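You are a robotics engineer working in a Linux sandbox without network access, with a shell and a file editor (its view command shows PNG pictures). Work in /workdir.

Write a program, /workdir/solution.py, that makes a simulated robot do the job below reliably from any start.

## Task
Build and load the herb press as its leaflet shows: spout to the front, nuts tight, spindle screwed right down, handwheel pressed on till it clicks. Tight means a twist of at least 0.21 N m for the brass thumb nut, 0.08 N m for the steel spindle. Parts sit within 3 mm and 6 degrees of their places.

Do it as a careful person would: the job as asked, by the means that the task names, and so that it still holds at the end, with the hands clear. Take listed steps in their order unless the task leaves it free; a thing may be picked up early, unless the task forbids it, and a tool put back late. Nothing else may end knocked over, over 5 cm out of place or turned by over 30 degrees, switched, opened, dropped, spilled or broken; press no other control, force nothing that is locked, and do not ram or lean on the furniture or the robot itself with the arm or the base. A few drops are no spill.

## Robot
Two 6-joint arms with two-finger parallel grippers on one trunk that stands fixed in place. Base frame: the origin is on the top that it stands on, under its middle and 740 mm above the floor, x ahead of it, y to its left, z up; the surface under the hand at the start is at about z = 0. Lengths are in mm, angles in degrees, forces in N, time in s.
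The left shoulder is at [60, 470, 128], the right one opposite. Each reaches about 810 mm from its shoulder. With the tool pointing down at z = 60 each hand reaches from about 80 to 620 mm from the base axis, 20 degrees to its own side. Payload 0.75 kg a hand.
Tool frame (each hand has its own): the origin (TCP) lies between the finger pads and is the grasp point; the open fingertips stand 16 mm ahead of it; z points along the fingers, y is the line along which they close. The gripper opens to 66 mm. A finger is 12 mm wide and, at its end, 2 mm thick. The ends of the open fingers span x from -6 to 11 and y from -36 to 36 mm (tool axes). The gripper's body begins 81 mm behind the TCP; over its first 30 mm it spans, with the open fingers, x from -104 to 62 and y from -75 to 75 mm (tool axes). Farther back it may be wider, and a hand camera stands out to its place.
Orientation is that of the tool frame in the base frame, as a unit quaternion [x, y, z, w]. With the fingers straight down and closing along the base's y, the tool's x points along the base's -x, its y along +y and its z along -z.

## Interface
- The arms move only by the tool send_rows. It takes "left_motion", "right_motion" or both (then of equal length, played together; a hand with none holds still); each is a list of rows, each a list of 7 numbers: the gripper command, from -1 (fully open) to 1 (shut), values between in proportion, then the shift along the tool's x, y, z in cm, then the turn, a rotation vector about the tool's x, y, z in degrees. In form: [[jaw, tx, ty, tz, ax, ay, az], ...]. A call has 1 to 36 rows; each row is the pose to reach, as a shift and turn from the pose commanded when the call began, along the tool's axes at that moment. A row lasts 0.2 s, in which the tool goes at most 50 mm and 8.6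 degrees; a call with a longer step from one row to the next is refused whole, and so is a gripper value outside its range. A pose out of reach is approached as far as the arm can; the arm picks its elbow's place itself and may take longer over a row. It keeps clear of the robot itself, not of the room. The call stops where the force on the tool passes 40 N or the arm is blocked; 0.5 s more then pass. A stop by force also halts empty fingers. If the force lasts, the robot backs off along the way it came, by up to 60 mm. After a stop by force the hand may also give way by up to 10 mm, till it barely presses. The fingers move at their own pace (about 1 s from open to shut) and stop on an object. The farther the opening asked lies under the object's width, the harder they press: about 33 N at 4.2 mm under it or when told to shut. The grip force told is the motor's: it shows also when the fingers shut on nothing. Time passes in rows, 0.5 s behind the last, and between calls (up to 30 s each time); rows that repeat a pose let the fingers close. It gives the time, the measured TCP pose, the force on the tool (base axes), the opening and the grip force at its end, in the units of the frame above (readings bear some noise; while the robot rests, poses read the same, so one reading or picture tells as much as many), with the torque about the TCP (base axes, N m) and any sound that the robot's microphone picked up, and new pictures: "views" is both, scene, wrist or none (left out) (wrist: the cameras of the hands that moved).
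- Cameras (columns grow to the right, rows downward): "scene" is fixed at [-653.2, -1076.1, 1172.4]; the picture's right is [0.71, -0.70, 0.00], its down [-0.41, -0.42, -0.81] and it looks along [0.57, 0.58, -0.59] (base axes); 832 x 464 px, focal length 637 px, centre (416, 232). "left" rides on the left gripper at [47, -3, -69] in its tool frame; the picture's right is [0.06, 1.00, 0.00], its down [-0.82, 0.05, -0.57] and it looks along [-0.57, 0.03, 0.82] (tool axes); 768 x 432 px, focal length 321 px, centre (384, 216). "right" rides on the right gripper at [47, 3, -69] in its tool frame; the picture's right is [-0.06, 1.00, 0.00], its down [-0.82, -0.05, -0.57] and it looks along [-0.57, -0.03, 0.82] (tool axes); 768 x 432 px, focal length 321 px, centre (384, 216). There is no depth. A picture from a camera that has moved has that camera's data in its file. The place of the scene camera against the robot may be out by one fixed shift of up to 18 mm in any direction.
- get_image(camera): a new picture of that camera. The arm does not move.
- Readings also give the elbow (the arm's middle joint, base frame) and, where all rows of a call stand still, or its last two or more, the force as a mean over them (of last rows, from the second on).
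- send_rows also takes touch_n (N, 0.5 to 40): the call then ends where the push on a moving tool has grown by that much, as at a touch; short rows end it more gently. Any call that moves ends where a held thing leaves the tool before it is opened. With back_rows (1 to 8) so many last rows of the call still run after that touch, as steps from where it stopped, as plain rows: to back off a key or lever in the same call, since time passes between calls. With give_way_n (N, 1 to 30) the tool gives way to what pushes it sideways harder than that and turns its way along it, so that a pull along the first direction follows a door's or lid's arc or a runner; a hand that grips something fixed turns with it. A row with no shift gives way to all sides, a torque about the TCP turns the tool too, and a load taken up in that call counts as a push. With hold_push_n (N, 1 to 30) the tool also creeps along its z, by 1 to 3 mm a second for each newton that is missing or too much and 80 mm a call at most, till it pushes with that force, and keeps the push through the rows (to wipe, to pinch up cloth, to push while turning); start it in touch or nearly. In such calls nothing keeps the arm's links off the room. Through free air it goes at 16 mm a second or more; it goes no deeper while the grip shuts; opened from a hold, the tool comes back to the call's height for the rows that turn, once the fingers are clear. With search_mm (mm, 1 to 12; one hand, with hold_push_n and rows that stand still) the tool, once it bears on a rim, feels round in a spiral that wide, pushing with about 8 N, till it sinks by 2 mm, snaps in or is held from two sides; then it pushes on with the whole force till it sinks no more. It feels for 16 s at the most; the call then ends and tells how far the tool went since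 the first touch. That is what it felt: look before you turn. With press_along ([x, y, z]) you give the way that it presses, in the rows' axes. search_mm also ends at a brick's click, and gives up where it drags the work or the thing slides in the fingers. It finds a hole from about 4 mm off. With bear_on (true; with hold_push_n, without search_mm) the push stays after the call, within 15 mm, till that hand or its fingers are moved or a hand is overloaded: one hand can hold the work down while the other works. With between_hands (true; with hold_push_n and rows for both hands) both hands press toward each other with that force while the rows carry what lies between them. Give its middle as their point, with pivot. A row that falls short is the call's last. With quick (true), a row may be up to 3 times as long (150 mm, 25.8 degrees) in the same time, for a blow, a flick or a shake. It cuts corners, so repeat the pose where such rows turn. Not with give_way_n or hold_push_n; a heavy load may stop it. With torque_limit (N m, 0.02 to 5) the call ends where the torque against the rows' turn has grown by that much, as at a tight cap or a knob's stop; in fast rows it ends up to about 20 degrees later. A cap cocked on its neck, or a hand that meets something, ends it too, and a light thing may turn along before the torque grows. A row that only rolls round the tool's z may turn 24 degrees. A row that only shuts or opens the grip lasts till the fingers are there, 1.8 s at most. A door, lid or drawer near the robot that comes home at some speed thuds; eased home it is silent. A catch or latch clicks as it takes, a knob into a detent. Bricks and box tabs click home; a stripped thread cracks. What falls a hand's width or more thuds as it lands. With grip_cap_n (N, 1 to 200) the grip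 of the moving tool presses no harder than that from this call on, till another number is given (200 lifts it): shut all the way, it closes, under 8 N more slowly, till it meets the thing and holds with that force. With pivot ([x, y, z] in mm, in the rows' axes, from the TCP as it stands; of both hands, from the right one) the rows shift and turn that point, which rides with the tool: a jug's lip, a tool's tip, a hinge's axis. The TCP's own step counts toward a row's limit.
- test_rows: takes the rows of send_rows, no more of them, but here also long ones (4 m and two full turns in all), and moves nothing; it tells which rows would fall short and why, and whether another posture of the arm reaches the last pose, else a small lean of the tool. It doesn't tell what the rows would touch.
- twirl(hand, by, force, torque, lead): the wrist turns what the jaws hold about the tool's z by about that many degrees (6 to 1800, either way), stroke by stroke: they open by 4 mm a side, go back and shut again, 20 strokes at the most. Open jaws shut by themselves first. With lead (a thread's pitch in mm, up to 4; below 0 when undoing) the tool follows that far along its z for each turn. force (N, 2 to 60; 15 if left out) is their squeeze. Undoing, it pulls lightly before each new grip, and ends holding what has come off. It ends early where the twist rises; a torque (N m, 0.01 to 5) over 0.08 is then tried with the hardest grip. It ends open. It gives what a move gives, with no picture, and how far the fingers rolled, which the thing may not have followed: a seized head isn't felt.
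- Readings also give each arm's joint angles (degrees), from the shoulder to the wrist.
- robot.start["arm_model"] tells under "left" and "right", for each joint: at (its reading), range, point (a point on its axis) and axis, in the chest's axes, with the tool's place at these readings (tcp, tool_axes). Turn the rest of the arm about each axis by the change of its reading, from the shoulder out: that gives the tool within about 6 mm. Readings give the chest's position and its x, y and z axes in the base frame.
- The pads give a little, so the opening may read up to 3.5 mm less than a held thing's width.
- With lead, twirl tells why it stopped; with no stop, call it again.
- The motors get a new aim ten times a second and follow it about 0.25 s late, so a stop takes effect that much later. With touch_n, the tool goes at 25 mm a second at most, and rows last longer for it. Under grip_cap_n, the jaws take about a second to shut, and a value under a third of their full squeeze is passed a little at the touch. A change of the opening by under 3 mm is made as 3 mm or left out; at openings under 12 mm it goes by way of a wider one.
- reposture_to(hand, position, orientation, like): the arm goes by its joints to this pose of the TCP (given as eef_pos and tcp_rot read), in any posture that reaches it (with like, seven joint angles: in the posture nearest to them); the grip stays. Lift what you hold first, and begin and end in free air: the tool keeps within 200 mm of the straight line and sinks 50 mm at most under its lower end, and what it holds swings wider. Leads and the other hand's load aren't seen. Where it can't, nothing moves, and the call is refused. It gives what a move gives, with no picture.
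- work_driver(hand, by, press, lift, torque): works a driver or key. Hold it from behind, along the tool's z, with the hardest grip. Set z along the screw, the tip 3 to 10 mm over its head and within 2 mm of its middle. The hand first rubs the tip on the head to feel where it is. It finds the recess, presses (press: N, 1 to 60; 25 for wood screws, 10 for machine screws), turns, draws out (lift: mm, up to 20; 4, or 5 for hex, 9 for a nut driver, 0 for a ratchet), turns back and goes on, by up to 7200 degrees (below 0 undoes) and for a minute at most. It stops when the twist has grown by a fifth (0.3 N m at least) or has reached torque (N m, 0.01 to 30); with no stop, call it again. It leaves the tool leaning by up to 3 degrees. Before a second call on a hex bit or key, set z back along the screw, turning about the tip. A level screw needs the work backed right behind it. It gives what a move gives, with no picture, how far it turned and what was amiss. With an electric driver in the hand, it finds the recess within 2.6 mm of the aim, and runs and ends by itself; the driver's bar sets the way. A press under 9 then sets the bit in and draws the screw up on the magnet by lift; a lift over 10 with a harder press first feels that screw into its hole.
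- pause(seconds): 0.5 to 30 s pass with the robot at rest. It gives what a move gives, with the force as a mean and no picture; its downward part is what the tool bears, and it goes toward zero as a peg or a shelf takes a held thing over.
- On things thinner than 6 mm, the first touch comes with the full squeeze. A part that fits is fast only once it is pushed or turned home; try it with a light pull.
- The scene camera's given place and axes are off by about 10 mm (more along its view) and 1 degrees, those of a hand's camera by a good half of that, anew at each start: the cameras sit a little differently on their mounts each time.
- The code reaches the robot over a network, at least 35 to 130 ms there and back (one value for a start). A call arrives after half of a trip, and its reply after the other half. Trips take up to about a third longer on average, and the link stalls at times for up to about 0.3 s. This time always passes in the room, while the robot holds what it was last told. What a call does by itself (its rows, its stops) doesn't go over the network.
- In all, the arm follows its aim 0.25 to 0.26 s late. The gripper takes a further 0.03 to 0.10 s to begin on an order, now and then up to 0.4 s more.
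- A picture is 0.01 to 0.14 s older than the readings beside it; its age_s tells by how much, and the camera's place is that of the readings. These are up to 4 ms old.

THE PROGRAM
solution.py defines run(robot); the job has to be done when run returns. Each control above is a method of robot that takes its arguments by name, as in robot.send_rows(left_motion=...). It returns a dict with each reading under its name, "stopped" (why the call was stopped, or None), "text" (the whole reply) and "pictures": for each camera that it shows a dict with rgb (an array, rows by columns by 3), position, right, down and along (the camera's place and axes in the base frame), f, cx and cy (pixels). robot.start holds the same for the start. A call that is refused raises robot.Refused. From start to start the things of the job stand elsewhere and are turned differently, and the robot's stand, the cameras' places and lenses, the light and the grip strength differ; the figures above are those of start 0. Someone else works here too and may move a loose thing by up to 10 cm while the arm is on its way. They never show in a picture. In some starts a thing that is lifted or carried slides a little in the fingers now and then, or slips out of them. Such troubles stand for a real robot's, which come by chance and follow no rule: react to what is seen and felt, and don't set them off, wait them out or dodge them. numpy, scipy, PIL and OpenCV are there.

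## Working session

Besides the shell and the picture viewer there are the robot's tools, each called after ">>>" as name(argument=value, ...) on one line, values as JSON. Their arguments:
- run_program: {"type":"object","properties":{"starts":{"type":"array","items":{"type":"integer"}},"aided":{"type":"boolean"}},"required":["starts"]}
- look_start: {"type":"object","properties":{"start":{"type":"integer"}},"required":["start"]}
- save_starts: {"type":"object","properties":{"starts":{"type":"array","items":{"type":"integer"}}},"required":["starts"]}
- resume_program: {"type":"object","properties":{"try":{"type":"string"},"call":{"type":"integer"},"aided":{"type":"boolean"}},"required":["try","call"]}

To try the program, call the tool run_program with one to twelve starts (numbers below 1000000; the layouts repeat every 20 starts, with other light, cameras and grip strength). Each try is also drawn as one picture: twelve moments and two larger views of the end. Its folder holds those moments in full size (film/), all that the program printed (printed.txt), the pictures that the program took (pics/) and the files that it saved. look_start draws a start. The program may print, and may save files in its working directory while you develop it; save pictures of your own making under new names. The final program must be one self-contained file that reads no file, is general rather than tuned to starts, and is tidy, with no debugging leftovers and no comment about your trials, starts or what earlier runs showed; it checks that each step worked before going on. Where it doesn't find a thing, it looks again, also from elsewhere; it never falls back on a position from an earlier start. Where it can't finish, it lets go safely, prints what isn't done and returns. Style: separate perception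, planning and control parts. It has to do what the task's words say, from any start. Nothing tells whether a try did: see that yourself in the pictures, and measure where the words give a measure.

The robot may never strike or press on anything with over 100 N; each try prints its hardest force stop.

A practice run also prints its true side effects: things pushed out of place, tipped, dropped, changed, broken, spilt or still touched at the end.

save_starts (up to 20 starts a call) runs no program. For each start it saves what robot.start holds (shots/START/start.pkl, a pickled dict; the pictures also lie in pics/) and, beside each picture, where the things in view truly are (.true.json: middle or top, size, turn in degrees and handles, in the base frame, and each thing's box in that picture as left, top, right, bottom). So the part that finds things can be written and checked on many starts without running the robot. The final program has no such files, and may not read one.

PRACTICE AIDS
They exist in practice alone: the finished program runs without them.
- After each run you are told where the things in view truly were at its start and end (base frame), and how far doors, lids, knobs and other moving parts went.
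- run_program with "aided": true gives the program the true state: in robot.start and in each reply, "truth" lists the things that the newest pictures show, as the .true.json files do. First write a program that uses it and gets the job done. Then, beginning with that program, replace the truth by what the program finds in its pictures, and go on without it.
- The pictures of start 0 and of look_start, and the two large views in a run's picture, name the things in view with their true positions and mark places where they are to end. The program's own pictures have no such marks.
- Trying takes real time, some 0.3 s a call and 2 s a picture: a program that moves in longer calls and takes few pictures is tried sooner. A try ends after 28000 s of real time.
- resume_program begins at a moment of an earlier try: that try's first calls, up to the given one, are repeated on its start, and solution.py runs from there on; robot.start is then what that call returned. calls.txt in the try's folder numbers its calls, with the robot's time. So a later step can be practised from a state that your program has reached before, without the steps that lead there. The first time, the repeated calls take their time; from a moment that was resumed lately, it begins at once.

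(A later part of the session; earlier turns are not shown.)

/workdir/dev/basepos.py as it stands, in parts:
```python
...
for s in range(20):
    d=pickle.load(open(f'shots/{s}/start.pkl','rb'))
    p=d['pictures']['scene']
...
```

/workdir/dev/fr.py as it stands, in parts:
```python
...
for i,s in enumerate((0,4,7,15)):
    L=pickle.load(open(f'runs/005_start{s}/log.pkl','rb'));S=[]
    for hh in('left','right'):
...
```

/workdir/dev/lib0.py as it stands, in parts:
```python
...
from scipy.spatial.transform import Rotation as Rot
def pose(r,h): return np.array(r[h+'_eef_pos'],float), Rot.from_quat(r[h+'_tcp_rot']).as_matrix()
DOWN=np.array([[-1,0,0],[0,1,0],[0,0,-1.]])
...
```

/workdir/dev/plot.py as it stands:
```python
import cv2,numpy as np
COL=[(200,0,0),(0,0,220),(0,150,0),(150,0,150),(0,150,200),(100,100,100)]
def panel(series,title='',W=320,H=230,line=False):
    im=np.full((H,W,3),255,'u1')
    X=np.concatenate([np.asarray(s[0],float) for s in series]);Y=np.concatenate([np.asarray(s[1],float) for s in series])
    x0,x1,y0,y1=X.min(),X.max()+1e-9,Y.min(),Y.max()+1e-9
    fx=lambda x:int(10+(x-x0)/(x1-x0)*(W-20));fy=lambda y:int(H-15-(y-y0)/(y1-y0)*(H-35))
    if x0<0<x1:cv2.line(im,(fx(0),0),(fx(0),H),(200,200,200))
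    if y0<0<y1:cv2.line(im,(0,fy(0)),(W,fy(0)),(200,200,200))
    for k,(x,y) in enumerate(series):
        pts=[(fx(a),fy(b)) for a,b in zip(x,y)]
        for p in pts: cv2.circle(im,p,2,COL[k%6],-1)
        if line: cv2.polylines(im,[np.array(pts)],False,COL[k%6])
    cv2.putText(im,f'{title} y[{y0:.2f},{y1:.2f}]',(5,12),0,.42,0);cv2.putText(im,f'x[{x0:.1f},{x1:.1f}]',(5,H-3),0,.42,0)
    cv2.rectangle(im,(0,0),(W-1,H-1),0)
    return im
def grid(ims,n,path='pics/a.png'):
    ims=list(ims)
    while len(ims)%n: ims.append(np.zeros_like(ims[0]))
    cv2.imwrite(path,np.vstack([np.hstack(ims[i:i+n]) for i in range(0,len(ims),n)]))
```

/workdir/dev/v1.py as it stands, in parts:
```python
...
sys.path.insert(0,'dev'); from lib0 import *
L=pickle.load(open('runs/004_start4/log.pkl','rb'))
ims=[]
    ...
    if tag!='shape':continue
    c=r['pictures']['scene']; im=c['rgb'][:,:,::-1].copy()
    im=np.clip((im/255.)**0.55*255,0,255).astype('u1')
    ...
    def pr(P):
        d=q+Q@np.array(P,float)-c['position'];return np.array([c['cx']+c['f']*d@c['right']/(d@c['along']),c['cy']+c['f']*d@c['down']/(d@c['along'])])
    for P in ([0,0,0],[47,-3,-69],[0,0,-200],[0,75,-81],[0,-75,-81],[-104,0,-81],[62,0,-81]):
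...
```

View /workdir/pics/a.png

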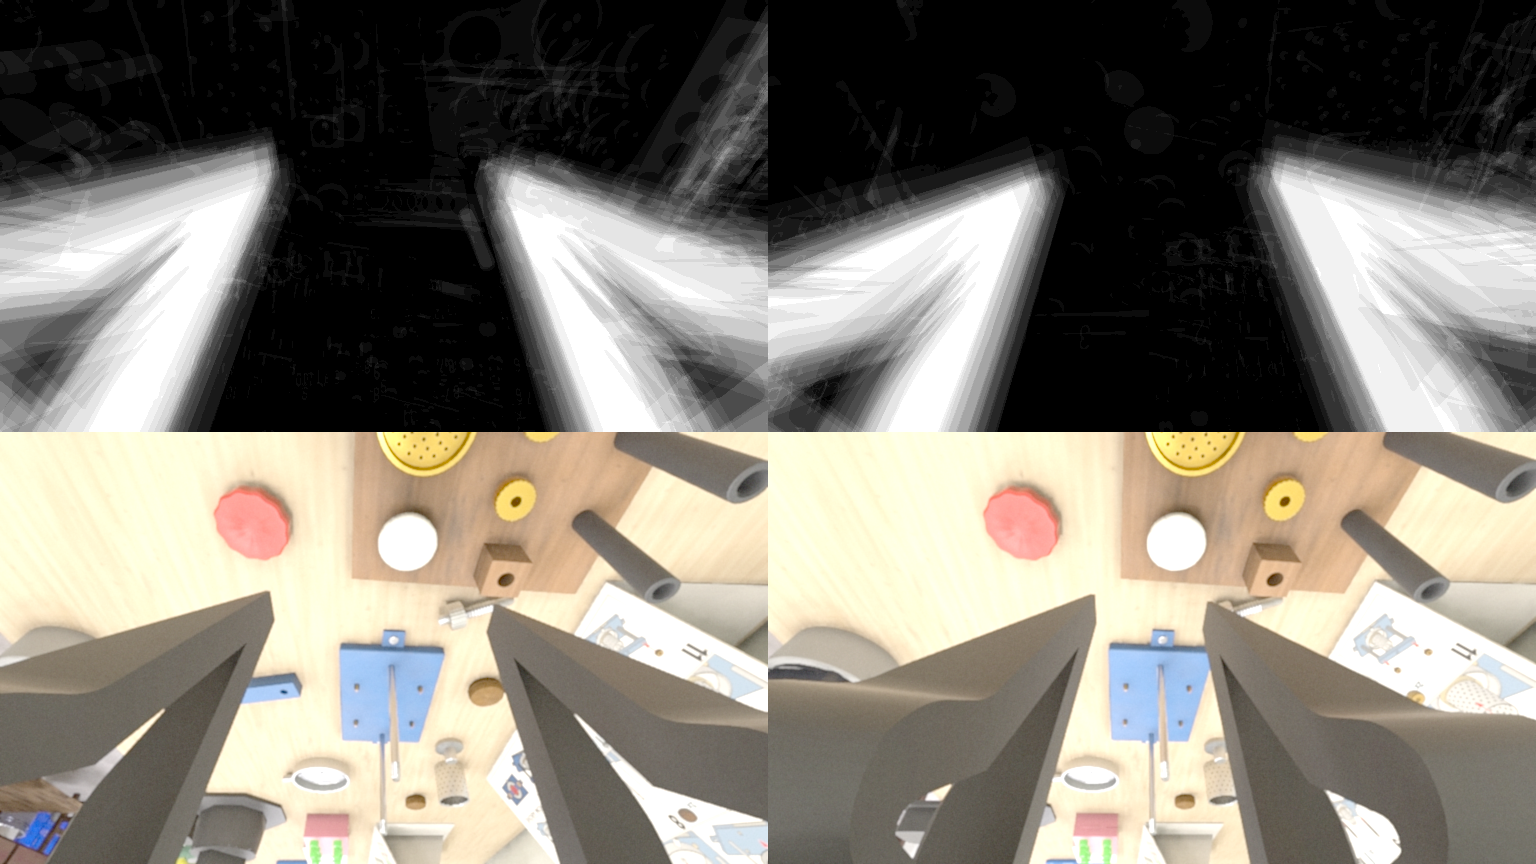

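```bash
mkdir -p /workdir/src; cd /workdir; cat > src/a_geometry.py <<'E'
"""Builds and loads the herb press with two arms.

The file has five parts: geometry, models of the things, perception, planning and control;
the job that uses them comes last. Lengths are in mm and angles in radians unless noted.
"""
import itertools
from dataclasses import dataclass, field

import cv2
import numpy as np
from scipy import ndimage
from scipy.spatial import ConvexHull
from scipy.spatial.transform import Rotation

# ======================================================================================
# Geometry
# ======================================================================================

DEG = np.pi / 180
UP = np.array([0.0, 0.0, 1.0])


def unit(v):
    v = np.asarray(v, float)
    return v / (np.linalg.norm(v, axis=-1, keepdims=True) + 1e-12)


def wrap(angle):
    return (angle + np.pi) % (2 * np.pi) - np.pi


def rot_y(a):
    c, s = np.cos(a), np.sin(a)
    return np.array([[c, 0, s], [0, 1, 0], [-s, 0, c]])


def rot_z(a):
    c, s = np.cos(a), np.sin(a)
    return np.array([[c, -s, 0], [s, c, 0], [0, 0, 1]])


def rot_exp(vector):
    return Rotation.from_rotvec(vector).as_matrix()


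def rot_log(matrix):
    return Rotation.from_matrix(matrix).as_rotvec()


def rot_between(a, b):
    """The shortest turn that takes direction a to direction b."""
    a, b = unit(a), unit(b)
    axis = np.cross(a, b)
    return rot_exp(unit(axis) * np.arctan2(np.linalg.norm(axis), a @ b))


def frame(position=(0, 0, 0), rotation=None):
    pose = np.eye(4)
    pose[:3, 3] = position
    if rotation is not None:
        pose[:3, :3] = rotation
    return pose


def inverse(pose):
    return frame(-pose[:3, :3].T @ pose[:3, 3], pose[:3, :3].T)


def carry(pose, points):
    return np.asarray(points, float) @ pose[:3, :3].T + pose[:3, 3]


def motion(twist, pivot):
    """The rigid motion that turns by twist[3:] about the pivot and shifts by twist[:3]."""
    turn = rot_exp(twist[3:])
    return frame(pivot - turn @ pivot + twist[:3], turn)


def twist_between(start, end):
    """Shift and turn, in the outer frame's axes, that lead from one pose to another."""
    return np.r_[end[:3, 3] - start[:3, 3], rot_log(end[:3, :3] @ start[:3, :3].T)]


def displaced(pose, twist):
    return motion(np.asarray(twist, float), pose[:3, 3]) @ pose


def shifted(pose, shift):
    return frame(shift) @ pose


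def tilt_of(pose):
    """The angle between a pose's z axis and the vertical."""
    return np.arccos(np.clip(pose[2, 2], -1, 1))


def yaw_of(pose):
    return np.arctan2(pose[1, 0], pose[0, 0])


def spread(shift, turn):
    """A pose covariance from standard deviations: mm and degrees, one or three of each."""
    return np.diag(np.r_[np.broadcast_to(shift, 3), np.broadcast_to(turn, 3) * DEG] ** 2)


class Tube:
    """An upright solid or hollow cylinder."""

    def __init__(self, radius, z0, z1, bore=0.0, at=(0, 0)):
        self.radius, self.bore, self.z0, self.z1 = radius, bore, z0, z1
        self.at = np.array(at, float)

    def crossed(self, eye, rays, far, grow):
        """Which of the segments from eye to eye + far * ray run through the solid."""
        dz = np.where(np.abs(rays[:, 2]) < 1e-9, 1e-9, rays[:, 2])
        ta, tb = (self.z0 - grow - eye[2]) / dz, (self.z1 + grow - eye[2]) / dz
        t0, t1 = np.maximum(np.minimum(ta, tb), 0), np.minimum(np.maximum(ta, tb), far)
        origin = eye[:2] - self.at
        a = rays[:, 0] ** 2 + rays[:, 1] ** 2 + 1e-12
        b = rays[:, :2] @ origin

        def squared(t):
            return a * t * t + 2 * b * t + origin @ origin

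        nearest = squared(np.clip(-b / a, t0, t1))
        farthest = np.maximum(squared(t0), squared(t1))
        inner = max(self.bore - grow, 0) if self.bore else 0
        return (t1 > t0) & (nearest < (self.radius + grow) ** 2) & (farthest > inner ** 2)

    def distance(self, points):
        radial = np.hypot(points[:, 0] - self.at[0], points[:, 1] - self.at[1])
        across = radial - self.radius
        if self.bore:
            across = np.maximum(across, self.bore - radial)
        along = np.maximum(self.z0 - points[:, 2], points[:, 2] - self.z1)
        outside = np.hypot(np.maximum(across, 0), np.maximum(along, 0))
        return outside + np.minimum(np.maximum(across, along), 0)


class Hull:
    """The convex hull of some corners."""

    def __init__(self, corners):
        self.corners = np.array(corners, float)
        self.planes = np.unique(ConvexHull(self.corners).equations.round(6), axis=0)

    def crossed(self, eye, rays, far, grow):
        height = self.planes[:, :3] @ eye + self.planes[:, 3] - grow
        slope = rays @ self.planes[:, :3].T
        slope = np.where(np.abs(slope) < 1e-9, 1e-9, slope)
        t = -height / slope
        enter = np.where(slope < 0, t, 0).max(axis=1)
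        leave = np.where(slope > 0, t, np.inf).min(axis=1)
        return np.minimum(leave, far) > np.maximum(enter, 0)

    def distance(self, points):
        return (points @ self.planes[:, :3].T + self.planes[:, 3]).max(axis=1)


def block(xs, ys, zs):
    return Hull(list(itertools.product(xs, ys, zs)))


class Shape:
    """A rigid thing: solids that hide and obstruct, and the edges that a camera can see.

    tint is the direction in colour space in which the thing differs from what is behind it;
    without one, any change of colour counts as its outline.
    """

    def __init__(self, tint=None, spacing=1.5):
        self.tint = np.zeros(3) if tint is None else unit(tint)
        self.spacing = spacing
        self.solids, self.barrels = [], []
        self.points, self.tangents = np.zeros((0, 3)), np.zeros((0, 3))
        self.tinted = np.zeros(0, bool)

    def _add(self, points, tangents, tinted):
        self.points = np.vstack([self.points, points])
        self.tangents = np.vstack([self.tangents, np.broadcast_to(tangents, points.shape)])
        self.tinted = np.r_[self.tinted, np.full(len(points), tinted)]
        return self

    def _stations(self, length):
        count = max(int(round(length) / self.spacing), 3)
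        return (np.arange(count) + 0.5) / count

    def solid(self, *solids):
        self.solids += solids
        return self

    def ring(self, radius, z, at=(0, 0), tinted=True):
        angles = 2 * np.pi * self._stations(max(2 * np.pi * round(radius), 12 * self.spacing))
        c, s = np.cos(angles), np.sin(angles)
        points = np.c_[at[0] + radius * c, at[1] + radius * s, np.full(len(c), z)]
        return self._add(points, np.c_[-s, c, 0 * c], tinted)

    def line(self, a, b, tinted=True):
        a, b = np.array(a, float), np.array(b, float)
        stations = self._stations(np.linalg.norm(b - a))
        return self._add(a + np.outer(stations, b - a), unit(b - a), tinted)

    def barrel(self, radius, a, b, tinted=True):
        """The two side lines of a cylinder from a to b, which depend on the viewpoint."""
        a, b = np.array(a, float), np.array(b, float)
        spine = a + np.outer(self._stations(np.linalg.norm(b - a)), b - a)
        self.barrels.append((radius, spine, unit(b - a), tinted))
        return self

    def drum(self, radius, z0, z1, bore=0.0, at=(0, 0), foot=True, tinted=True):
        """An upright cylinder with its rims and side lines."""
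        self.solid(Tube(radius, z0, z1, bore, at)).ring(radius, z1, at, tinted)
        self.barrel(radius, (*at, z0), (*at, z1), tinted)
        if foot:
            self.ring(radius, z0, at, tinted)
        return self.ring(bore, z1, at, tinted) if bore else self

    def slab(self, xs, ys, zs):
        """A box with its twelve edges."""
        self.solid(block(xs, ys, zs))
        for a, b in itertools.combinations(itertools.product(xs, ys, zs), 2):
            if sum(p != q for p, q in zip(a, b)) == 1:
                self.line(a, b)
        return self

    def edges(self, eye):
        """Edge points, their tangents and tint flags, as seen from eye in the shape's frame."""
        points, tangents, tinted = [self.points], [self.tangents], [self.tinted]
        for radius, spine, axis, flag in self.barrels:
            toward = eye - spine[0]
            toward = toward - axis * (toward @ axis)
            lean = min(radius / (np.linalg.norm(toward) + 1e-9), 0.99)
            for side in (-1, 1):
                normal = lean * unit(toward) + side * np.sqrt(1 - lean ** 2) * np.cross(axis, unit(toward))
                points.append(spine + radius * normal)
                tangents.append(np.broadcast_to(axis, spine.shape))
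                tinted.append(np.full(len(spine), flag))
        return np.vstack(points), np.vstack(tangents), np.concatenate(tinted)


@dataclass
class Body:
    """A shape at a pose."""
    shape: Shape
    pose: np.ndarray = field(default_factory=frame)

    def moved(self, by):
        return Body(self.shape, by @ self.pose)

    def crossed(self, eye, rays, far, grow=0.0):
        eye, rays = carry(inverse(self.pose), eye), rays @ self.pose[:3, :3]
        hit = np.zeros(len(rays), bool)
        for solid in self.shape.solids:
            hit |= solid.crossed(eye, rays, far, grow)
        return hit

    def distance(self, points):
        points = carry(inverse(self.pose), points)
        return np.min([solid.distance(points) for solid in self.shape.solids], axis=0)


E
cat > src/c_edges.py <<'E'
# ======================================================================================
# Perception: fitting shapes to the edges in a picture
# ======================================================================================

class View:
    """A picture with the pose of its camera (x right, y down, z along the view)."""

    def __init__(self, picture, pose, blockers=()):
        self.rgb = np.asarray(picture["rgb"], np.float32)
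        self.focal = float(picture["f"])
        self.centre = np.array([picture["cx"], picture["cy"]]) - 0.5
        self.pose = pose
        self.blockers = list(blockers)
        self._slopes = {}

    @property
    def eye(self):
        return self.pose[:3, 3]

    def relocate(self, by):
        """Moves the camera, and what rides with it, by a rigid motion."""
        self.pose = by @ self.pose
        self.blockers = [body.moved(by) for body in self.blockers]

    def project(self, points):
        local = (np.asarray(points, float) - self.eye) @ self.pose[:3, :3]
        depth = np.maximum(local[..., 2], 1e-3)
        return self.centre + self.focal * local[..., :2] / depth[..., None], depth

    def rays(self, pixels):
        flat = (np.asarray(pixels, float) - self.centre) / self.focal
        return np.concatenate([flat, np.ones(flat.shape[:-1] + (1,))], axis=-1) @ self.pose[:3, :3].T

    def on_level(self, pixels, z):
        """Where the rays through these pixels meet the level plane at height z."""
        rays = self.rays(pixels)
        return self.eye + rays * ((z - self.eye[2]) / np.minimum(rays[..., 2:], -1e-3))

    def within(self, pixels, margin=3):
        size = np.array(self.rgb.shape[1::-1])
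        return np.all((pixels > margin) & (pixels < size - 1 - margin), axis=-1)

    def sees(self, points, blockers=()):
        """Which points lie in the picture with nothing known in front of them."""
        points = np.atleast_2d(points)
        pixels, depth = self.project(points)
        seen = self.within(pixels) & (depth > 15)
        for body in (*self.blockers, *blockers):
            seen &= ~body.crossed(self.eye, points - self.eye, 0.99, 1.0)
        return seen

    def colours(self, pixels):
        return sample(self.rgb, pixels)

    def slopes(self, blur):
        """Colour gradients along x and y, as a share of the brightness nearby."""
        if blur not in self._slopes:
            smooth = cv2.GaussianBlur(self.rgb, (0, 0), blur)
            level = cv2.GaussianBlur(self.rgb.mean(axis=2), (0, 0), 7)[..., None] + 40
            gain = max(blur, 1.0) / (8 * level)
            self._slopes[blur] = (cv2.Sobel(smooth, -1, 1, 0) * gain, cv2.Sobel(smooth, -1, 0, 1) * gain)
        return self._slopes[blur]

    def contrast(self, pixels, normals, tints, blur):
        """Edge strength, 0 to 1, across each sample's normal at each of its trial pixels."""
        gx, gy = (sample(slope, pixels) for slope in self.slopes(blur))
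        nx, ny = (normals[:, i, None, None].astype(np.float32) for i in (0, 1))
        across, along = gx * nx + gy * ny, gy * nx - gx * ny
        plain = np.sqrt((across ** 2).sum(axis=2)) * 0.7
        tinted = -(across * tints[:, None, :].astype(np.float32)).sum(axis=2)
        strength = np.where(tints.any(axis=1)[:, None], tinted, plain)
        strength = np.maximum(strength - 0.35 * np.sqrt((along ** 2).sum(axis=2)) - 0.004, 0)
        return strength / (strength + 0.04)


def sample(image, pixels):
    grid = np.asarray(pixels, np.float32)
    flat = grid.reshape(-1, 1, 2) if grid.ndim < 3 else grid
    values = cv2.remap(image, flat, None, cv2.INTER_LINEAR, borderMode=cv2.BORDER_REPLICATE)
    return values.reshape(grid.shape[:-1] + image.shape[2:])


@dataclass
class Outline:
    """The edge samples of some bodies that a view should show."""
    points: np.ndarray
    pixels: np.ndarray
    normals: np.ndarray
    tints: np.ndarray
    index: np.ndarray
    total: int

    def __len__(self):
        return len(self.points)


def outline(view, bodies, blockers=(), margin=1.0):
    """Finds the visible edge samples; those on a tinted silhouette get outward normals."""
    eye, columns, total = view.eye, [], 0
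    for body in bodies:
        points, tangents, tinted = body.shape.edges(carry(inverse(body.pose), eye))
        points, tangents = carry(body.pose, points), tangents @ body.pose[:3, :3].T
        index = total + np.arange(len(points))
        total += len(points)
        pixels, depth = view.project(points)
        rays = points - eye
        lengths = np.linalg.norm(rays, axis=1)
        sideways = np.cross(rays / lengths[:, None], tangents)
        keep = view.within(pixels) & (depth > 15) & (np.linalg.norm(sideways, axis=1) > 0.15)
        for other in bodies:
            keep &= ~other.crossed(eye, rays, 1 - 1.5 / lengths, -0.25 if other is body else 0.1)
        for other in (*view.blockers, *blockers):
            keep &= ~other.crossed(eye, rays, 1 - 1.5 / lengths, margin)
        points, pixels, rays, index, tinted = (a[keep] for a in (points, pixels, rays, index, tinted))
        sideways = unit(sideways[keep])
        sign = np.zeros(len(points))
        if body.shape.tint.any():
            alike = [other for other in bodies if other.shape.tint @ body.shape.tint > 0.99]
            for side in (-1, 1):
                covered = [other.crossed(eye, rays + 0.9 * side * sideways, np.inf) for other in alike]
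                sign -= side * np.any(covered, axis=0)
        step = view.project(points + tangents[keep] * 0.1)[0] - pixels
        normals = unit(np.c_[-step[:, 1], step[:, 0]])
        outward = view.project(points + 0.1 * sideways * np.where(sign < 0, -1, 1)[:, None])[0] - pixels
        normals *= np.where((normals * outward).sum(axis=1) < 0, -1, 1)[:, None]
        columns.append((points, pixels, normals, np.outer((sign != 0) & tinted, body.shape.tint), index))
    return Outline(*(np.concatenate(column) for column in zip(*columns)), total)


def pixel_jacobian(view, points, pivot):
    """How the pixels of points move with a small twist of them about the pivot."""
    local = (points - view.eye) @ view.pose[:3, :3]
    axes = view.pose[:3, :3].T
    by_shift = axes[None, :2] - local[:, :2, None] / local[:, 2, None, None] * axes[None, 2:]
    by_shift = by_shift * (view.focal / local[:, 2, None, None])
    return np.concatenate([by_shift, np.cross((points - pivot)[:, None, :], by_shift)], axis=2)


def edge_candidates(view, edges, reach, blur):
    """Offsets along each normal at which the picture has an edge, and their strengths."""
    step = 0.5 if reach < 6 else 1.0
    offsets = np.arange(-reach - step, reach + 1.5 * step, step)
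    trial = edges.pixels[:, None] + offsets[None, :, None] * edges.normals[:, None]
    profile = view.contrast(trial, edges.normals, edges.tints, blur)
    before, here, after = profile[:, :-2], profile[:, 1:-1], profile[:, 2:]
    peak = (here > before) & (here >= after)
    fraction = 0.5 * (after - before) / np.maximum(2 * here - before - after, 1e-6)
    return offsets[1:-1] + step * np.where(peak, fraction, 0), np.where(peak, here, 0)


@dataclass
class Fit:
    """The motion that lays bodies onto a picture, and how well the picture bears it out."""
    motion: np.ndarray
    information: np.ndarray
    score: float
    seen: float
    count: int


NO_FIT = Fit(np.eye(4), np.zeros((6, 6)), 0.0, 0.0, 0)


def best_slides(view, edges, pivot, cov, count):
    """Twists that slide the whole outline to where it meets most edges, best first."""
    mean = pixel_jacobian(view, edges.points, pivot).mean(axis=0)
    play = mean @ cov @ mean.T
    reach = np.minimum(2.8 * np.sqrt(np.diag(play)), 90)
    if reach.max() < 2.5:
        return [np.zeros(6)]
    step, blur = (1.0, 0.8) if reach.max() < 12 else (2.0, 1.5) if reach.max() < 50 else (3.0, 2.2)
    xs, ys = (step * np.arange(-np.ceil(r / step), np.ceil(r / step) + 1) for r in reach)
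    slides = np.stack(np.meshgrid(xs, ys), axis=-1)
    flat = slides.reshape(-1, 2)
    some = slice(None, None, len(edges) // 160 + 1)
    trial = edges.pixels[some, None] + flat[None]
    score = view.contrast(trial, edges.normals[some], edges.tints[some], blur).mean(axis=0)
    score = score * np.exp(-0.02 * np.einsum("ni,ij,nj->n", flat, np.linalg.inv(play), flat))
    score = score.reshape(slides.shape[:2])
    peaks = np.argwhere((score == ndimage.maximum_filter(score, 5)) & (score >= 0.7 * score.max()))
    peaks = sorted(map(tuple, peaks), key=lambda p: -score[p])[:count]
    return [cov @ mean.T @ np.linalg.solve(play, slides[p]) for p in peaks]


def refine(view, bodies, pivot, cov, twist, blockers, widths):
    """Draws an outline onto the edges near it, looking less and less far around."""
    prior = np.linalg.inv(cov)
    for width in widths:
        move = motion(twist, pivot)
        edges = outline(view, [body.moved(move) for body in bodies], blockers)
        if len(edges) < 8:
            return NO_FIT
        offsets, strengths = edge_candidates(view, edges, np.ceil(2.5 * width + 1), 0.8 if width < 3 else 1.5)
        rows = np.einsum("ni,nij->nj", edges.normals, pixel_jacobian(view, edges.points, pivot + twist[:3]))
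        change = np.zeros(6)
        for _ in range(4):
            miss = offsets - (rows @ change)[:, None]
            share = strengths ** 2 * np.exp(-0.5 * (miss / width) ** 2)
            weight = share.sum(axis=1) / (share.sum(axis=1) + 0.12)
            aim = (share * offsets).sum(axis=1) / (share.sum(axis=1) + 1e-9)
            weighted = rows.T * (weight / max(width, 1.3) ** 2)
            information = weighted @ rows
            change = np.linalg.solve(information + prior, weighted @ aim - prior @ twist)
        twist = np.r_[twist[:3] + change[:3], rot_log(rot_exp(change[3:]) @ rot_exp(twist[3:]))]
    support = (strengths * np.exp(-0.5 * (miss / 1.1) ** 2)).max(axis=1)
    score = support.mean() * np.exp(-0.004 * twist @ prior @ twist)
    return Fit(motion(twist, pivot), information, float(score), len(edges) / edges.total, len(edges))


def fit_bodies(view, bodies, pivot, cov, blockers=(), width=2.5, tries=3):
    """Fits bodies that move as one; cov tells how far they may shift and turn about the pivot."""
    edges = outline(view, bodies, blockers)
    if len(edges) < 8:
        return NO_FIT
    widths = [w for w in (9, 6, 4, 2.5, 1.6, 1.1) if w <= width] + [0.8]
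    fits = [refine(view, bodies, pivot, cov, start, blockers, widths)
            for start in best_slides(view, edges, pivot, cov, tries)]
    return max(fits, key=lambda fit: fit.score * min(fit.count / len(edges), 1) ** 0.5, default=NO_FIT)


E
cat > dev/core.py <<'E'
import pickle,sys,glob,json
for f in ('a_geometry','c_edges'): exec(open(f'/workdir/src/{f}.py').read())
from plot import *
np.set_printoptions(precision=2,suppress=True,linewidth=200)
def campose(p):
    R=Rotation.from_matrix(np.array([p['right'],p['down'],p['along']]).T).as_matrix()
    return frame(p['position'],R)
def toolpose(r,h): return frame(r[h+'_eef_pos'],Rotation.from_quat(r[h+'_tcp_rot']).as_matrix())
def draw(view,bodies,blockers=(),z=2,crop=None,text=''):
    im=cv2.resize(view.rgb[:,:,::-1].clip(0,255).astype('u1'),None,fx=z,fy=z,interpolation=cv2.INTER_CUBIC)
    e=outline(view,bodies,blockers)
    for p,t in zip(e.pixels,e.tints): cv2.circle(im,tuple((((p+.5)*z-.5)*8).astype(int)),6,(0,255,0) if t.any() else (255,0,255),-1,cv2.LINE_AA,3)
    if crop is not None:
        if np.isscalar(crop):
            c=e.pixels.mean(0) if len(e) else np.array([384,216]); x=int(np.clip(c[0]-crop/2,0,768-crop));y=int(np.clip(c[1]-crop/2,0,432-crop));crop=(x,y,x+crop,y+crop)
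        im=im[int(crop[1]*z):int(crop[1]*z)+int((crop[3]-crop[1])*z),int(crop[0]*z):int(crop[0]*z)+int((crop[2]-crop[0])*z)].copy()
    cv2.putText(im,text,(4,14),0,.5,(0,0,255),1,cv2.LINE_AA)
    return im
def calibrate_shape(build,par,free,groups,iters=4,sig=None,verbose=True):
    """groups: list of dict(views=[(view,arg)], pose=4x4 (world motion), pivot, cov). build(par,arg)->[Body]"""
    for it in range(iters):
        n=len(free);H=np.diag([1/(sig or {}).get(k,5.)**2 for k in free]);g=np.zeros(n);keep=[];rs=[]
        wid=[2.5,1.6,1.1,.8][min(it,3)]
        for G in groups:
            A=[];B=[];Y=[];W=[]
            for view,arg in G['views']:
                mk=lambda p:[b.moved(G['pose']) for b in build(p,arg)]
                bodies=mk(par);e=outline(view,bodies)
                if len(e)<8: continue
                off,st=edge_candidates(view,e,np.ceil(2.5*wid+1),.8)
                sh=st**2*np.exp(-.5*(off/wid)**2);w=sh.sum(1)/(sh.sum(1)+.12);aim=(sh*off).sum(1)/(sh.sum(1)+1e-9)
                def pts(bs): return np.vstack([carry(b.pose,b.shape.edges(carry(inverse(b.pose),view.eye))[0]) for b in bs])
                cols=[]
                for k in free:
                    if k in('f','k1'):
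                        d=e.pixels-view.centre
                        cols.append((d*e.normals).sum(1)*(.01 if k=='f' else .01*(d**2).sum(1)/view.focal**2)); continue
                    for eps in(1e-3,-1e-3):
                        P=pts(mk({**par,k:par[k]+eps}))
                        if len(P)==e.total: break
                    cols.append(((view.project(P[e.index])[0]-e.pixels)*e.normals).sum(1)/eps if len(P)==e.total else np.zeros(len(e)))
                A.append(np.einsum('ni,nij->nj',e.normals,pixel_jacobian(view,e.points,G['pivot'])));B.append(np.array(cols).T);Y.append(aim);W.append(w)
            if not A: keep.append(None);continue
            A,B,Y,W=map(np.concatenate,(A,B,Y,W));rs.append(np.sqrt((W*Y**2).sum()/W.sum()))
            Pi=np.linalg.inv(G['cov']);x=np.r_[carry(G['pose'],G['pivot'])-G['pivot'],rot_log(G['pose'][:3,:3])]
            Haa=(A.T*W)@A+Pi;Hab=(A.T*W)@B;ga=(A.T*W)@Y-Pi@x
            H+=(B.T*W)@B-Hab.T@np.linalg.solve(Haa,Hab);g+=(B.T*W)@Y-Hab.T@np.linalg.solve(Haa,ga);keep.append((Haa,Hab,ga))
        d=np.linalg.solve(H,g);ex={}
        for k,v in zip(free,d):
            if k in('f','k1'): ex[k]=round(v,3)
            else: par[k]+=v
        for G,K in zip(groups,keep):
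            if K is not None: G['pose']=motion(np.linalg.solve(K[0],K[2]-K[1]@d),G['pivot'])@G['pose']
    sd=np.sqrt(np.diag(np.linalg.inv(H)))
    if verbose: print('rms',np.round(np.mean(rs),2),ex,' '.join(f'{k}={par[k]:.2f}({s:.2f})' for k,s in zip(free,sd) if k in par))
    return par
E
cat > dev/fing.py <<'E'
from core import *
par=dict(xa=-3.,xb=5.,t0=1.5,xc=-14.,yc=1.,xd=17.,t1=14.,g=0.,zt=16.)
def build(p,gap):
    S=Shape((-1,-1,-1),1.0)
    for s in(-1,1):
        y=lambda d:s*(gap/2+p['g']+d)
        zt=p['zt']
        S.solid(Hull([(p['xa'],y(0),zt),(p['xb'],y(0),zt),(p['xa'],y(p['t0']),zt),(p['xb'],y(p['t0']),zt),(p['xc'],y(p['yc']),-35),(p['xd'],y(p['yc']),-35),(p['xc'],y(p['t1']),-35),(p['xd'],y(p['t1']),-35)]))
        L=lambda a,b,t0,t1,n:S._add(np.array(a)+np.outer(np.linspace(t0,t1,n),np.subtract(b,a)),unit(np.subtract(b,a)),True)
        L((p['xa'],y(0),zt),(p['xc'],y(p['yc']),-35),.03,.97,45)
        L((p['xa'],y(0),zt),(p['xb'],y(0),zt),.15,.85,12)
        L((p['xb'],y(p['t0']),zt),(p['xd'],y(p['t1']),-35),.03,.7,35)
    return [Body(S)]
groups=[]
L=pickle.load(open('runs/004_start4/log.pkl','rb'))
M={}
for h in('left','right'):
    s=1 if h=='left' else -1
    al=unit([-.5735,s*.0345,.8185]);ri=unit([s*.06,.9982,0]);ri=unit(ri-al*(ri@al))
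    M[h]=frame([47.1,-s*2.8,-68.1],np.array([ri,np.cross(al,ri),al]).T)
J=[r for t,h,p,R,r in L if t=='jaw']
print([np.round((inverse(toolpose(r,'left'))@campose(r['pictures']['left']))[:3,3],1).tolist() for r in J])
groups.append(dict(views=[(View(r['pictures']['left'],M['left']),r['left_finger_gap']) for r in J[:7]]))
for s in range(20):
    d=pickle.load(open(f'shots/{s}/start.pkl','rb'))
    for h in('left','right'): groups.append(dict(views=[(View(d['pictures'][h],M[h]),d[h+'_finger_gap'])]))
for rep in range(3):
  for G in groups:
    v,gap=G['views'][0];G['pivot']=v.eye;G['cov']=spread(3,.4)
    f=fit_bodies(v,build(par,gap),v.eye,G['cov'],width=9);G['pose']=f.motion;G['score']=f.score
  print(np.round([G['score'] for G in groups],2))
  calibrate_shape(build,par,['xa','xb','t0','xc','yc','xd','t1','g'],groups,iters=5)
X=np.array([np.r_[carry(G['pose'],G['pivot'])-G['pivot'],np.degrees(rot_log(G['pose'][:3,:3]))] for G in groups]);print(X[1::2].mean(0),X[2::2].mean(0),X.std(0),np.abs(X).max(0))
grid([draw(v,[b.moved(G['pose']) for b in build(par,g)],z=1.25) for G,(v,g) in [(groups[0],groups[0]['views'][0]),(groups[0],groups[0]['views'][5]),(groups[2],groups[2]['views'][0]),(groups[7],groups[7]['views'][0])]],2)
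E
PYTHONPATH=dev python3 dev/fing.py
```

```text
Traceback (most recent call last):
  File "/workdir/dev/fing.py", line 1, in <module>
    from core import *
  File "/workdir/dev/core.py", line 2, in <module>
    for f in ('a_geometry','c_edges'): exec(open(f'/workdir/src/{f}.py').read())
                                       ~~~~^^^^^^^^^^^^^^^^^^^^^^^^^^^^^^^^^^^^^
  File "<string>", line 9, in <module>
ModuleNotFoundError: No module named 'cv2'
```

View /workdir/pics/a.png

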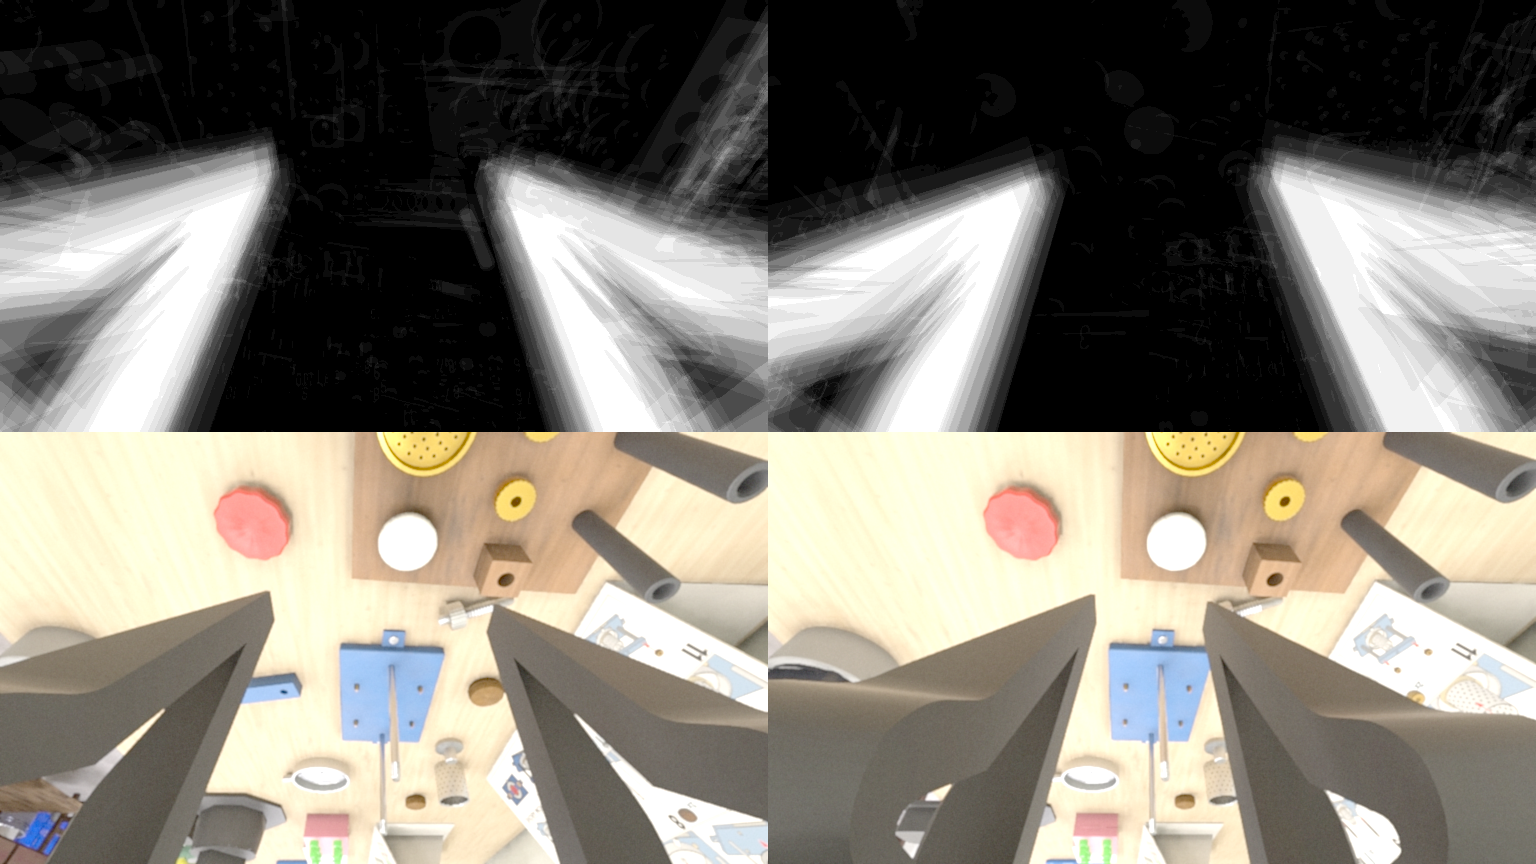

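```bash
cd /workdir; time python3 dev/fing.py
```

```text
[[46.3, -3.6, -67.6], [46.5, -3.4, -67.6], [46.2, -3.4, -67.8], [46.4, -3.6, -67.7], [46.5, -3.8, -67.5], [46.6, -3.8, -67.5], [46.7, -3.6, -67.6], [46.7, -3.9, -67.6], [46.7, -3.6, -67.7]]
[0.69 0.52 0.67 0.64 0.69 0.67 0.73 0.66 0.71 0.68 0.68 0.65 0.7  0.61 0.7  0.66 0.58 0.6  0.66 0.58 0.68 0.68 0.66 0.71 0.71 0.63 0.71 0.66 0.65 0.66 0.71 0.62 0.68 0.65 0.69 0.58 0.69 0.7  0.63
 0.71 0.68]
rms 0.19 {} xa=-2.19(0.47) xb=7.67(0.48) t0=1.84(0.27) xc=-20.89(0.48) yc=5.24(0.09) xd=17.82(0.47) t1=24.35(0.38) g=-0.01(0.04)
[0.86 0.7  0.87 0.84 0.89 0.85 0.87 0.8  0.89 0.85 0.89 0.82 0.88 0.81 0.88 0.81 0.81 0.77 0.87 0.78 0.83 0.87 0.83 0.84 0.89 0.78 0.9  0.88 0.87 0.85 0.87 0.86 0.85 0.77 0.9  0.43 0.89 0.88 0.86
 0.88 0.88]
rms 0.19 {} xa=-2.34(0.47) xb=7.50(0.48) t0=1.87(0.27) xc=-21.08(0.48) yc=5.25(0.09) xd=17.65(0.47) t1=24.38(0.38) g=-0.02(0.04)
[0.86 0.7  0.87 0.84 0.89 0.85 0.87 0.8  0.89 0.85 0.89 0.82 0.88 0.81 0.88 0.81 0.81 0.77 0.87 0.78 0.83 0.87 0.83 0.84 0.89 0.78 0.9  0.88 0.87 0.85 0.87 0.86 0.85 0.77 0.9  0.74 0.89 0.88 0.86
 0.88 0.88]
rms 0.19 {} xa=-2.19(0.47) xb=7.67(0.48) t0=1.86(0.27) xc=-20.89(0.48) yc=5.24(0.09) xd=17.82(0.47) t1=24.35(0.38) g=-0.01(0.04)
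[0.41 1.03 1.25 0.11 0.03 0.14] [-0.27  0.21  1.36 -0.1   0.01 -0.16] [3.76 3.25 4.07 0.29 0.26 0.41] [7.72 9.26 9.44 1.01 0.65 0.93]
real	0m11.818s
user	0m10.918s
sys	0m1.150s
```

View /workdir/pics/a.png

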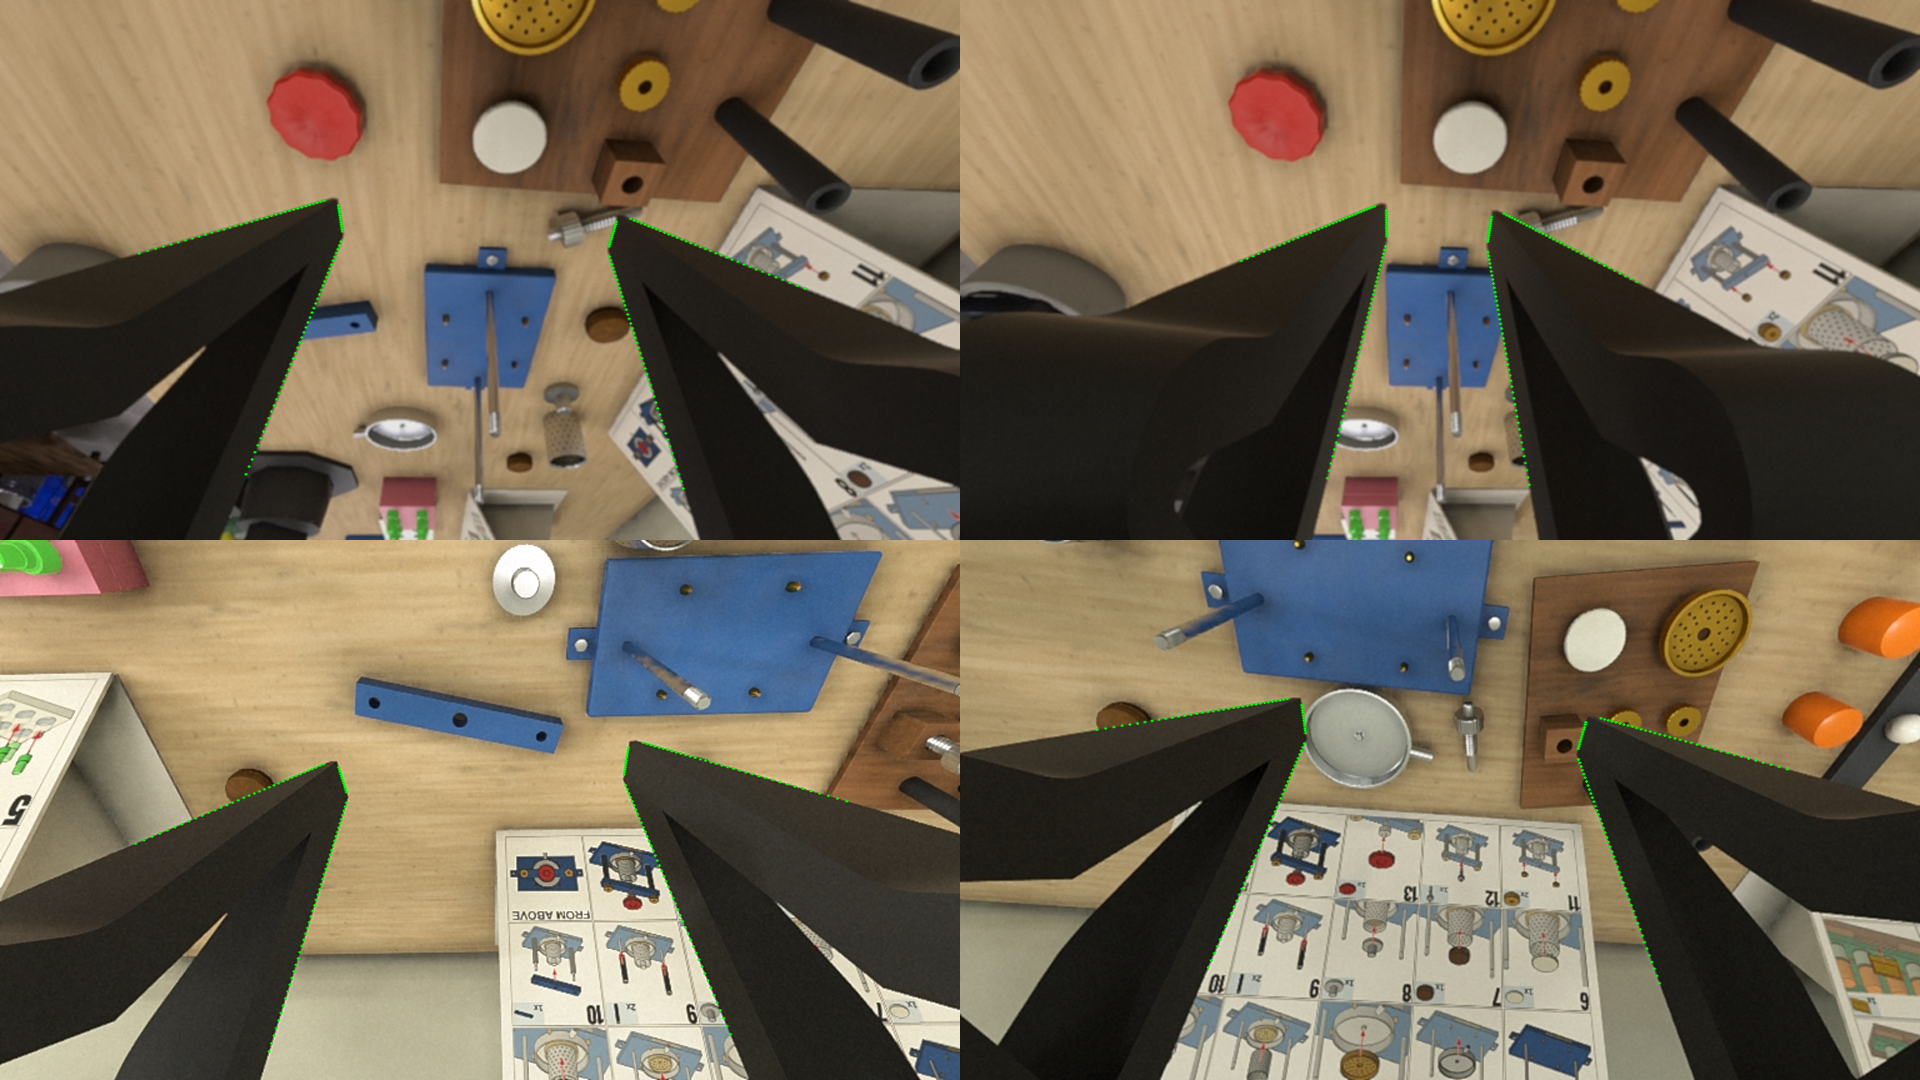

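```bash
cd /workdir
cat > dev/basefit.py <<'E'
from core import *
from kin import ik,canon
FP=dict(xa=-2.2,xb=7.66,t0=1.85,xc=-20.9,yc=5.24,xd=17.8,t1=24.35)
def fingers(gap,p=FP):
    S=Shape((-1,-1,-1),1.0)
    for s in(-1,1):
        y=lambda d:s*(gap/2+d);zt=16
        S.solid(Hull([(p['xa'],y(0),zt),(p['xb'],y(0),zt),(p['xa'],y(p['t0']),zt),(p['xb'],y(p['t0']),zt),(p['xc'],y(p['yc']),-35),(p['xd'],y(p['yc']),-35),(p['xc'],y(p['t1']),-35),(p['xd'],y(p['t1']),-35)]))
        L=lambda a,b,t0,t1,n:S._add(np.array(a)+np.outer(np.linspace(t0,t1,n),np.subtract(b,a)),unit(np.subtract(b,a)),True)
        L((p['xa'],y(0),zt),(p['xc'],y(p['yc']),-35),.03,.97,45)
        L((p['xa'],y(0),zt),(p['xb'],y(0),zt),.15,.85,12)
        L((p['xb'],y(p['t0']),zt),(p['xd'],y(p['t1']),-35),.03,.7,35)
    return S
M={}
for h in('left','right'):
    s=1 if h=='left' else -1
    al=unit([-.5735,s*.0345,.8185]);ri=unit([s*.06,.9982,0]);ri=unit(ri-al*(ri@al))
    M[h]=frame([47.1,-s*2.8,-68.1],np.array([ri,np.cross(al,ri),al]).T)
def mount(h,rs):
    X=[]
    for r in rs:
        v=View(r['pictures'][h],M[h]);f=fit_bodies(v,[Body(fingers(r[h+'_finger_gap']))],v.eye,spread(4,.4),width=9)
        X.append(twist_between(M[h],inverse(f.motion)@M[h]))
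    return displaced(M[h],np.median(X,0)),np.std(X,0)
par=dict(hx=60.,hy=100.,top=12.,lx=11.,ly=122.,lz=3.,by=111.,br=4.5,bz=6.,rod=75.,rr=4.,rz=140.,pin=37.,pr=3.,pz=22.)
def build(p,arg=None):
    S=Shape((-1,0,1),2.5)
    S.slab((-p['hx'],p['hx']),(-p['hy'],p['hy']),(0,p['top']))
    for s in(-1,1):
        S.solid(block((-p['lx'],p['lx']),(s*p['hy'],s*p['ly']),(0,p['lz'])))
        for z in (0,p['lz']):
            S.line((-p['lx'],s*p['ly'],z),(p['lx'],s*p['ly'],z))
            for x in(-1,1):S.line((x*p['lx'],s*p['ly'],z),(x*p['lx'],s*(p['hy']+1),z))
    T=Shape(None,1.5)
    for s in(-1,1):
        T.ring(p['br'],p['bz'],(0,s*p['by']))
        T.drum(p['rr'],p['top'],p['rz'],at=(0,s*p['rod']),foot=False)
        for x in(-1,1): T.drum(p['pr'],p['top'],p['pz'],at=(x*p['pin'],s*p['pin']))
    return [Body(S),Body(T)]
if __name__=='__main__':
    groups=[]
    for s in (0,4,7,15):
        L=pickle.load(open(f'runs/005_start{s}/log.pkl','rb'))
        for h in('left','right'):
            rs=[r for t,hh,p,R,r in L if t=='view' and hh==h]
            m,sd=mount(h,rs[:5]);print(s,h,twist_between(M[h],m)*[1,1,1,57,57,57],sd*[1,1,1,57,57,57])
            vs=[View(r['pictures'][h],toolpose(r,h)@m,[Body(fingers(66),toolpose(r,h))]) for r in rs]
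            C=[]
            for v in vs:
                b=(v.rgb[...,2]-v.rgb[...,0]>30)&(v.rgb[...,2]>v.rgb[...,1]+15);lab,n=ndimage.label(b);k=np.argmax(np.bincount(lab.ravel())[1:])+1
                P=v.on_level(np.argwhere(lab==k)[::7,::-1],12);C.append((np.percentile(P,2,0)+np.percentile(P,98,0))/2)
            c=np.median(C,0);c[2]=0;print(c,np.std(C,0))
            for v,r in zip(vs,rs):
                B=frame(c)
                f=fit_bodies(v,[b.moved(B) for b in build(par)],v.eye,spread(8,2.5),width=9,tries=4)
                v.relocate(inverse(f.motion@B))
                groups.append(dict(views=[(v,None)],pose=frame(),pivot=v.eye,cov=spread(20,5),s=s,h=h,r=r,score=f.score,m=m,c=c))
    print(np.round([G['score'] for G in groups],2))
    free=[k for k in par if k!='hy']
    for rep in range(3):
        calibrate_shape(build,par,free+['k1'],[G for G in groups[::2] if G['score']>.25],iters=4)
    for G in groups:
        v=G['views'][0][0];v.relocate(inverse(G['pose']));G['pose']=frame()
        f=fit_bodies(v,build(par),v.eye,spread(10,3),width=6);v.relocate(inverse(f.motion));G['score']=f.score;G['info']=f.information
    print(np.round([G['score'] for G in groups],2))
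    pickle.dump([dict(s=G['s'],h=G['h'],r={k:v for k,v in G['r'].items() if k!='pictures'},cam=G['views'][0][0].pose,score=G['score'],info=G['info'],m=G['m'],c=G['c']) for G in groups],open('dev/camposes.pkl','wb'))
    grid([draw(groups[i]['views'][0][0],build(par),z=2,crop=(140,0,620,260)) for i in (3,52,80,130,150,180)],2)
E
time python3 dev/basefit.py
```

```text
bash:  1537 Killed                     python3 dev/basefit.py

real	7m46.143s
user	0m22.879s
sys	2m6.477s
```

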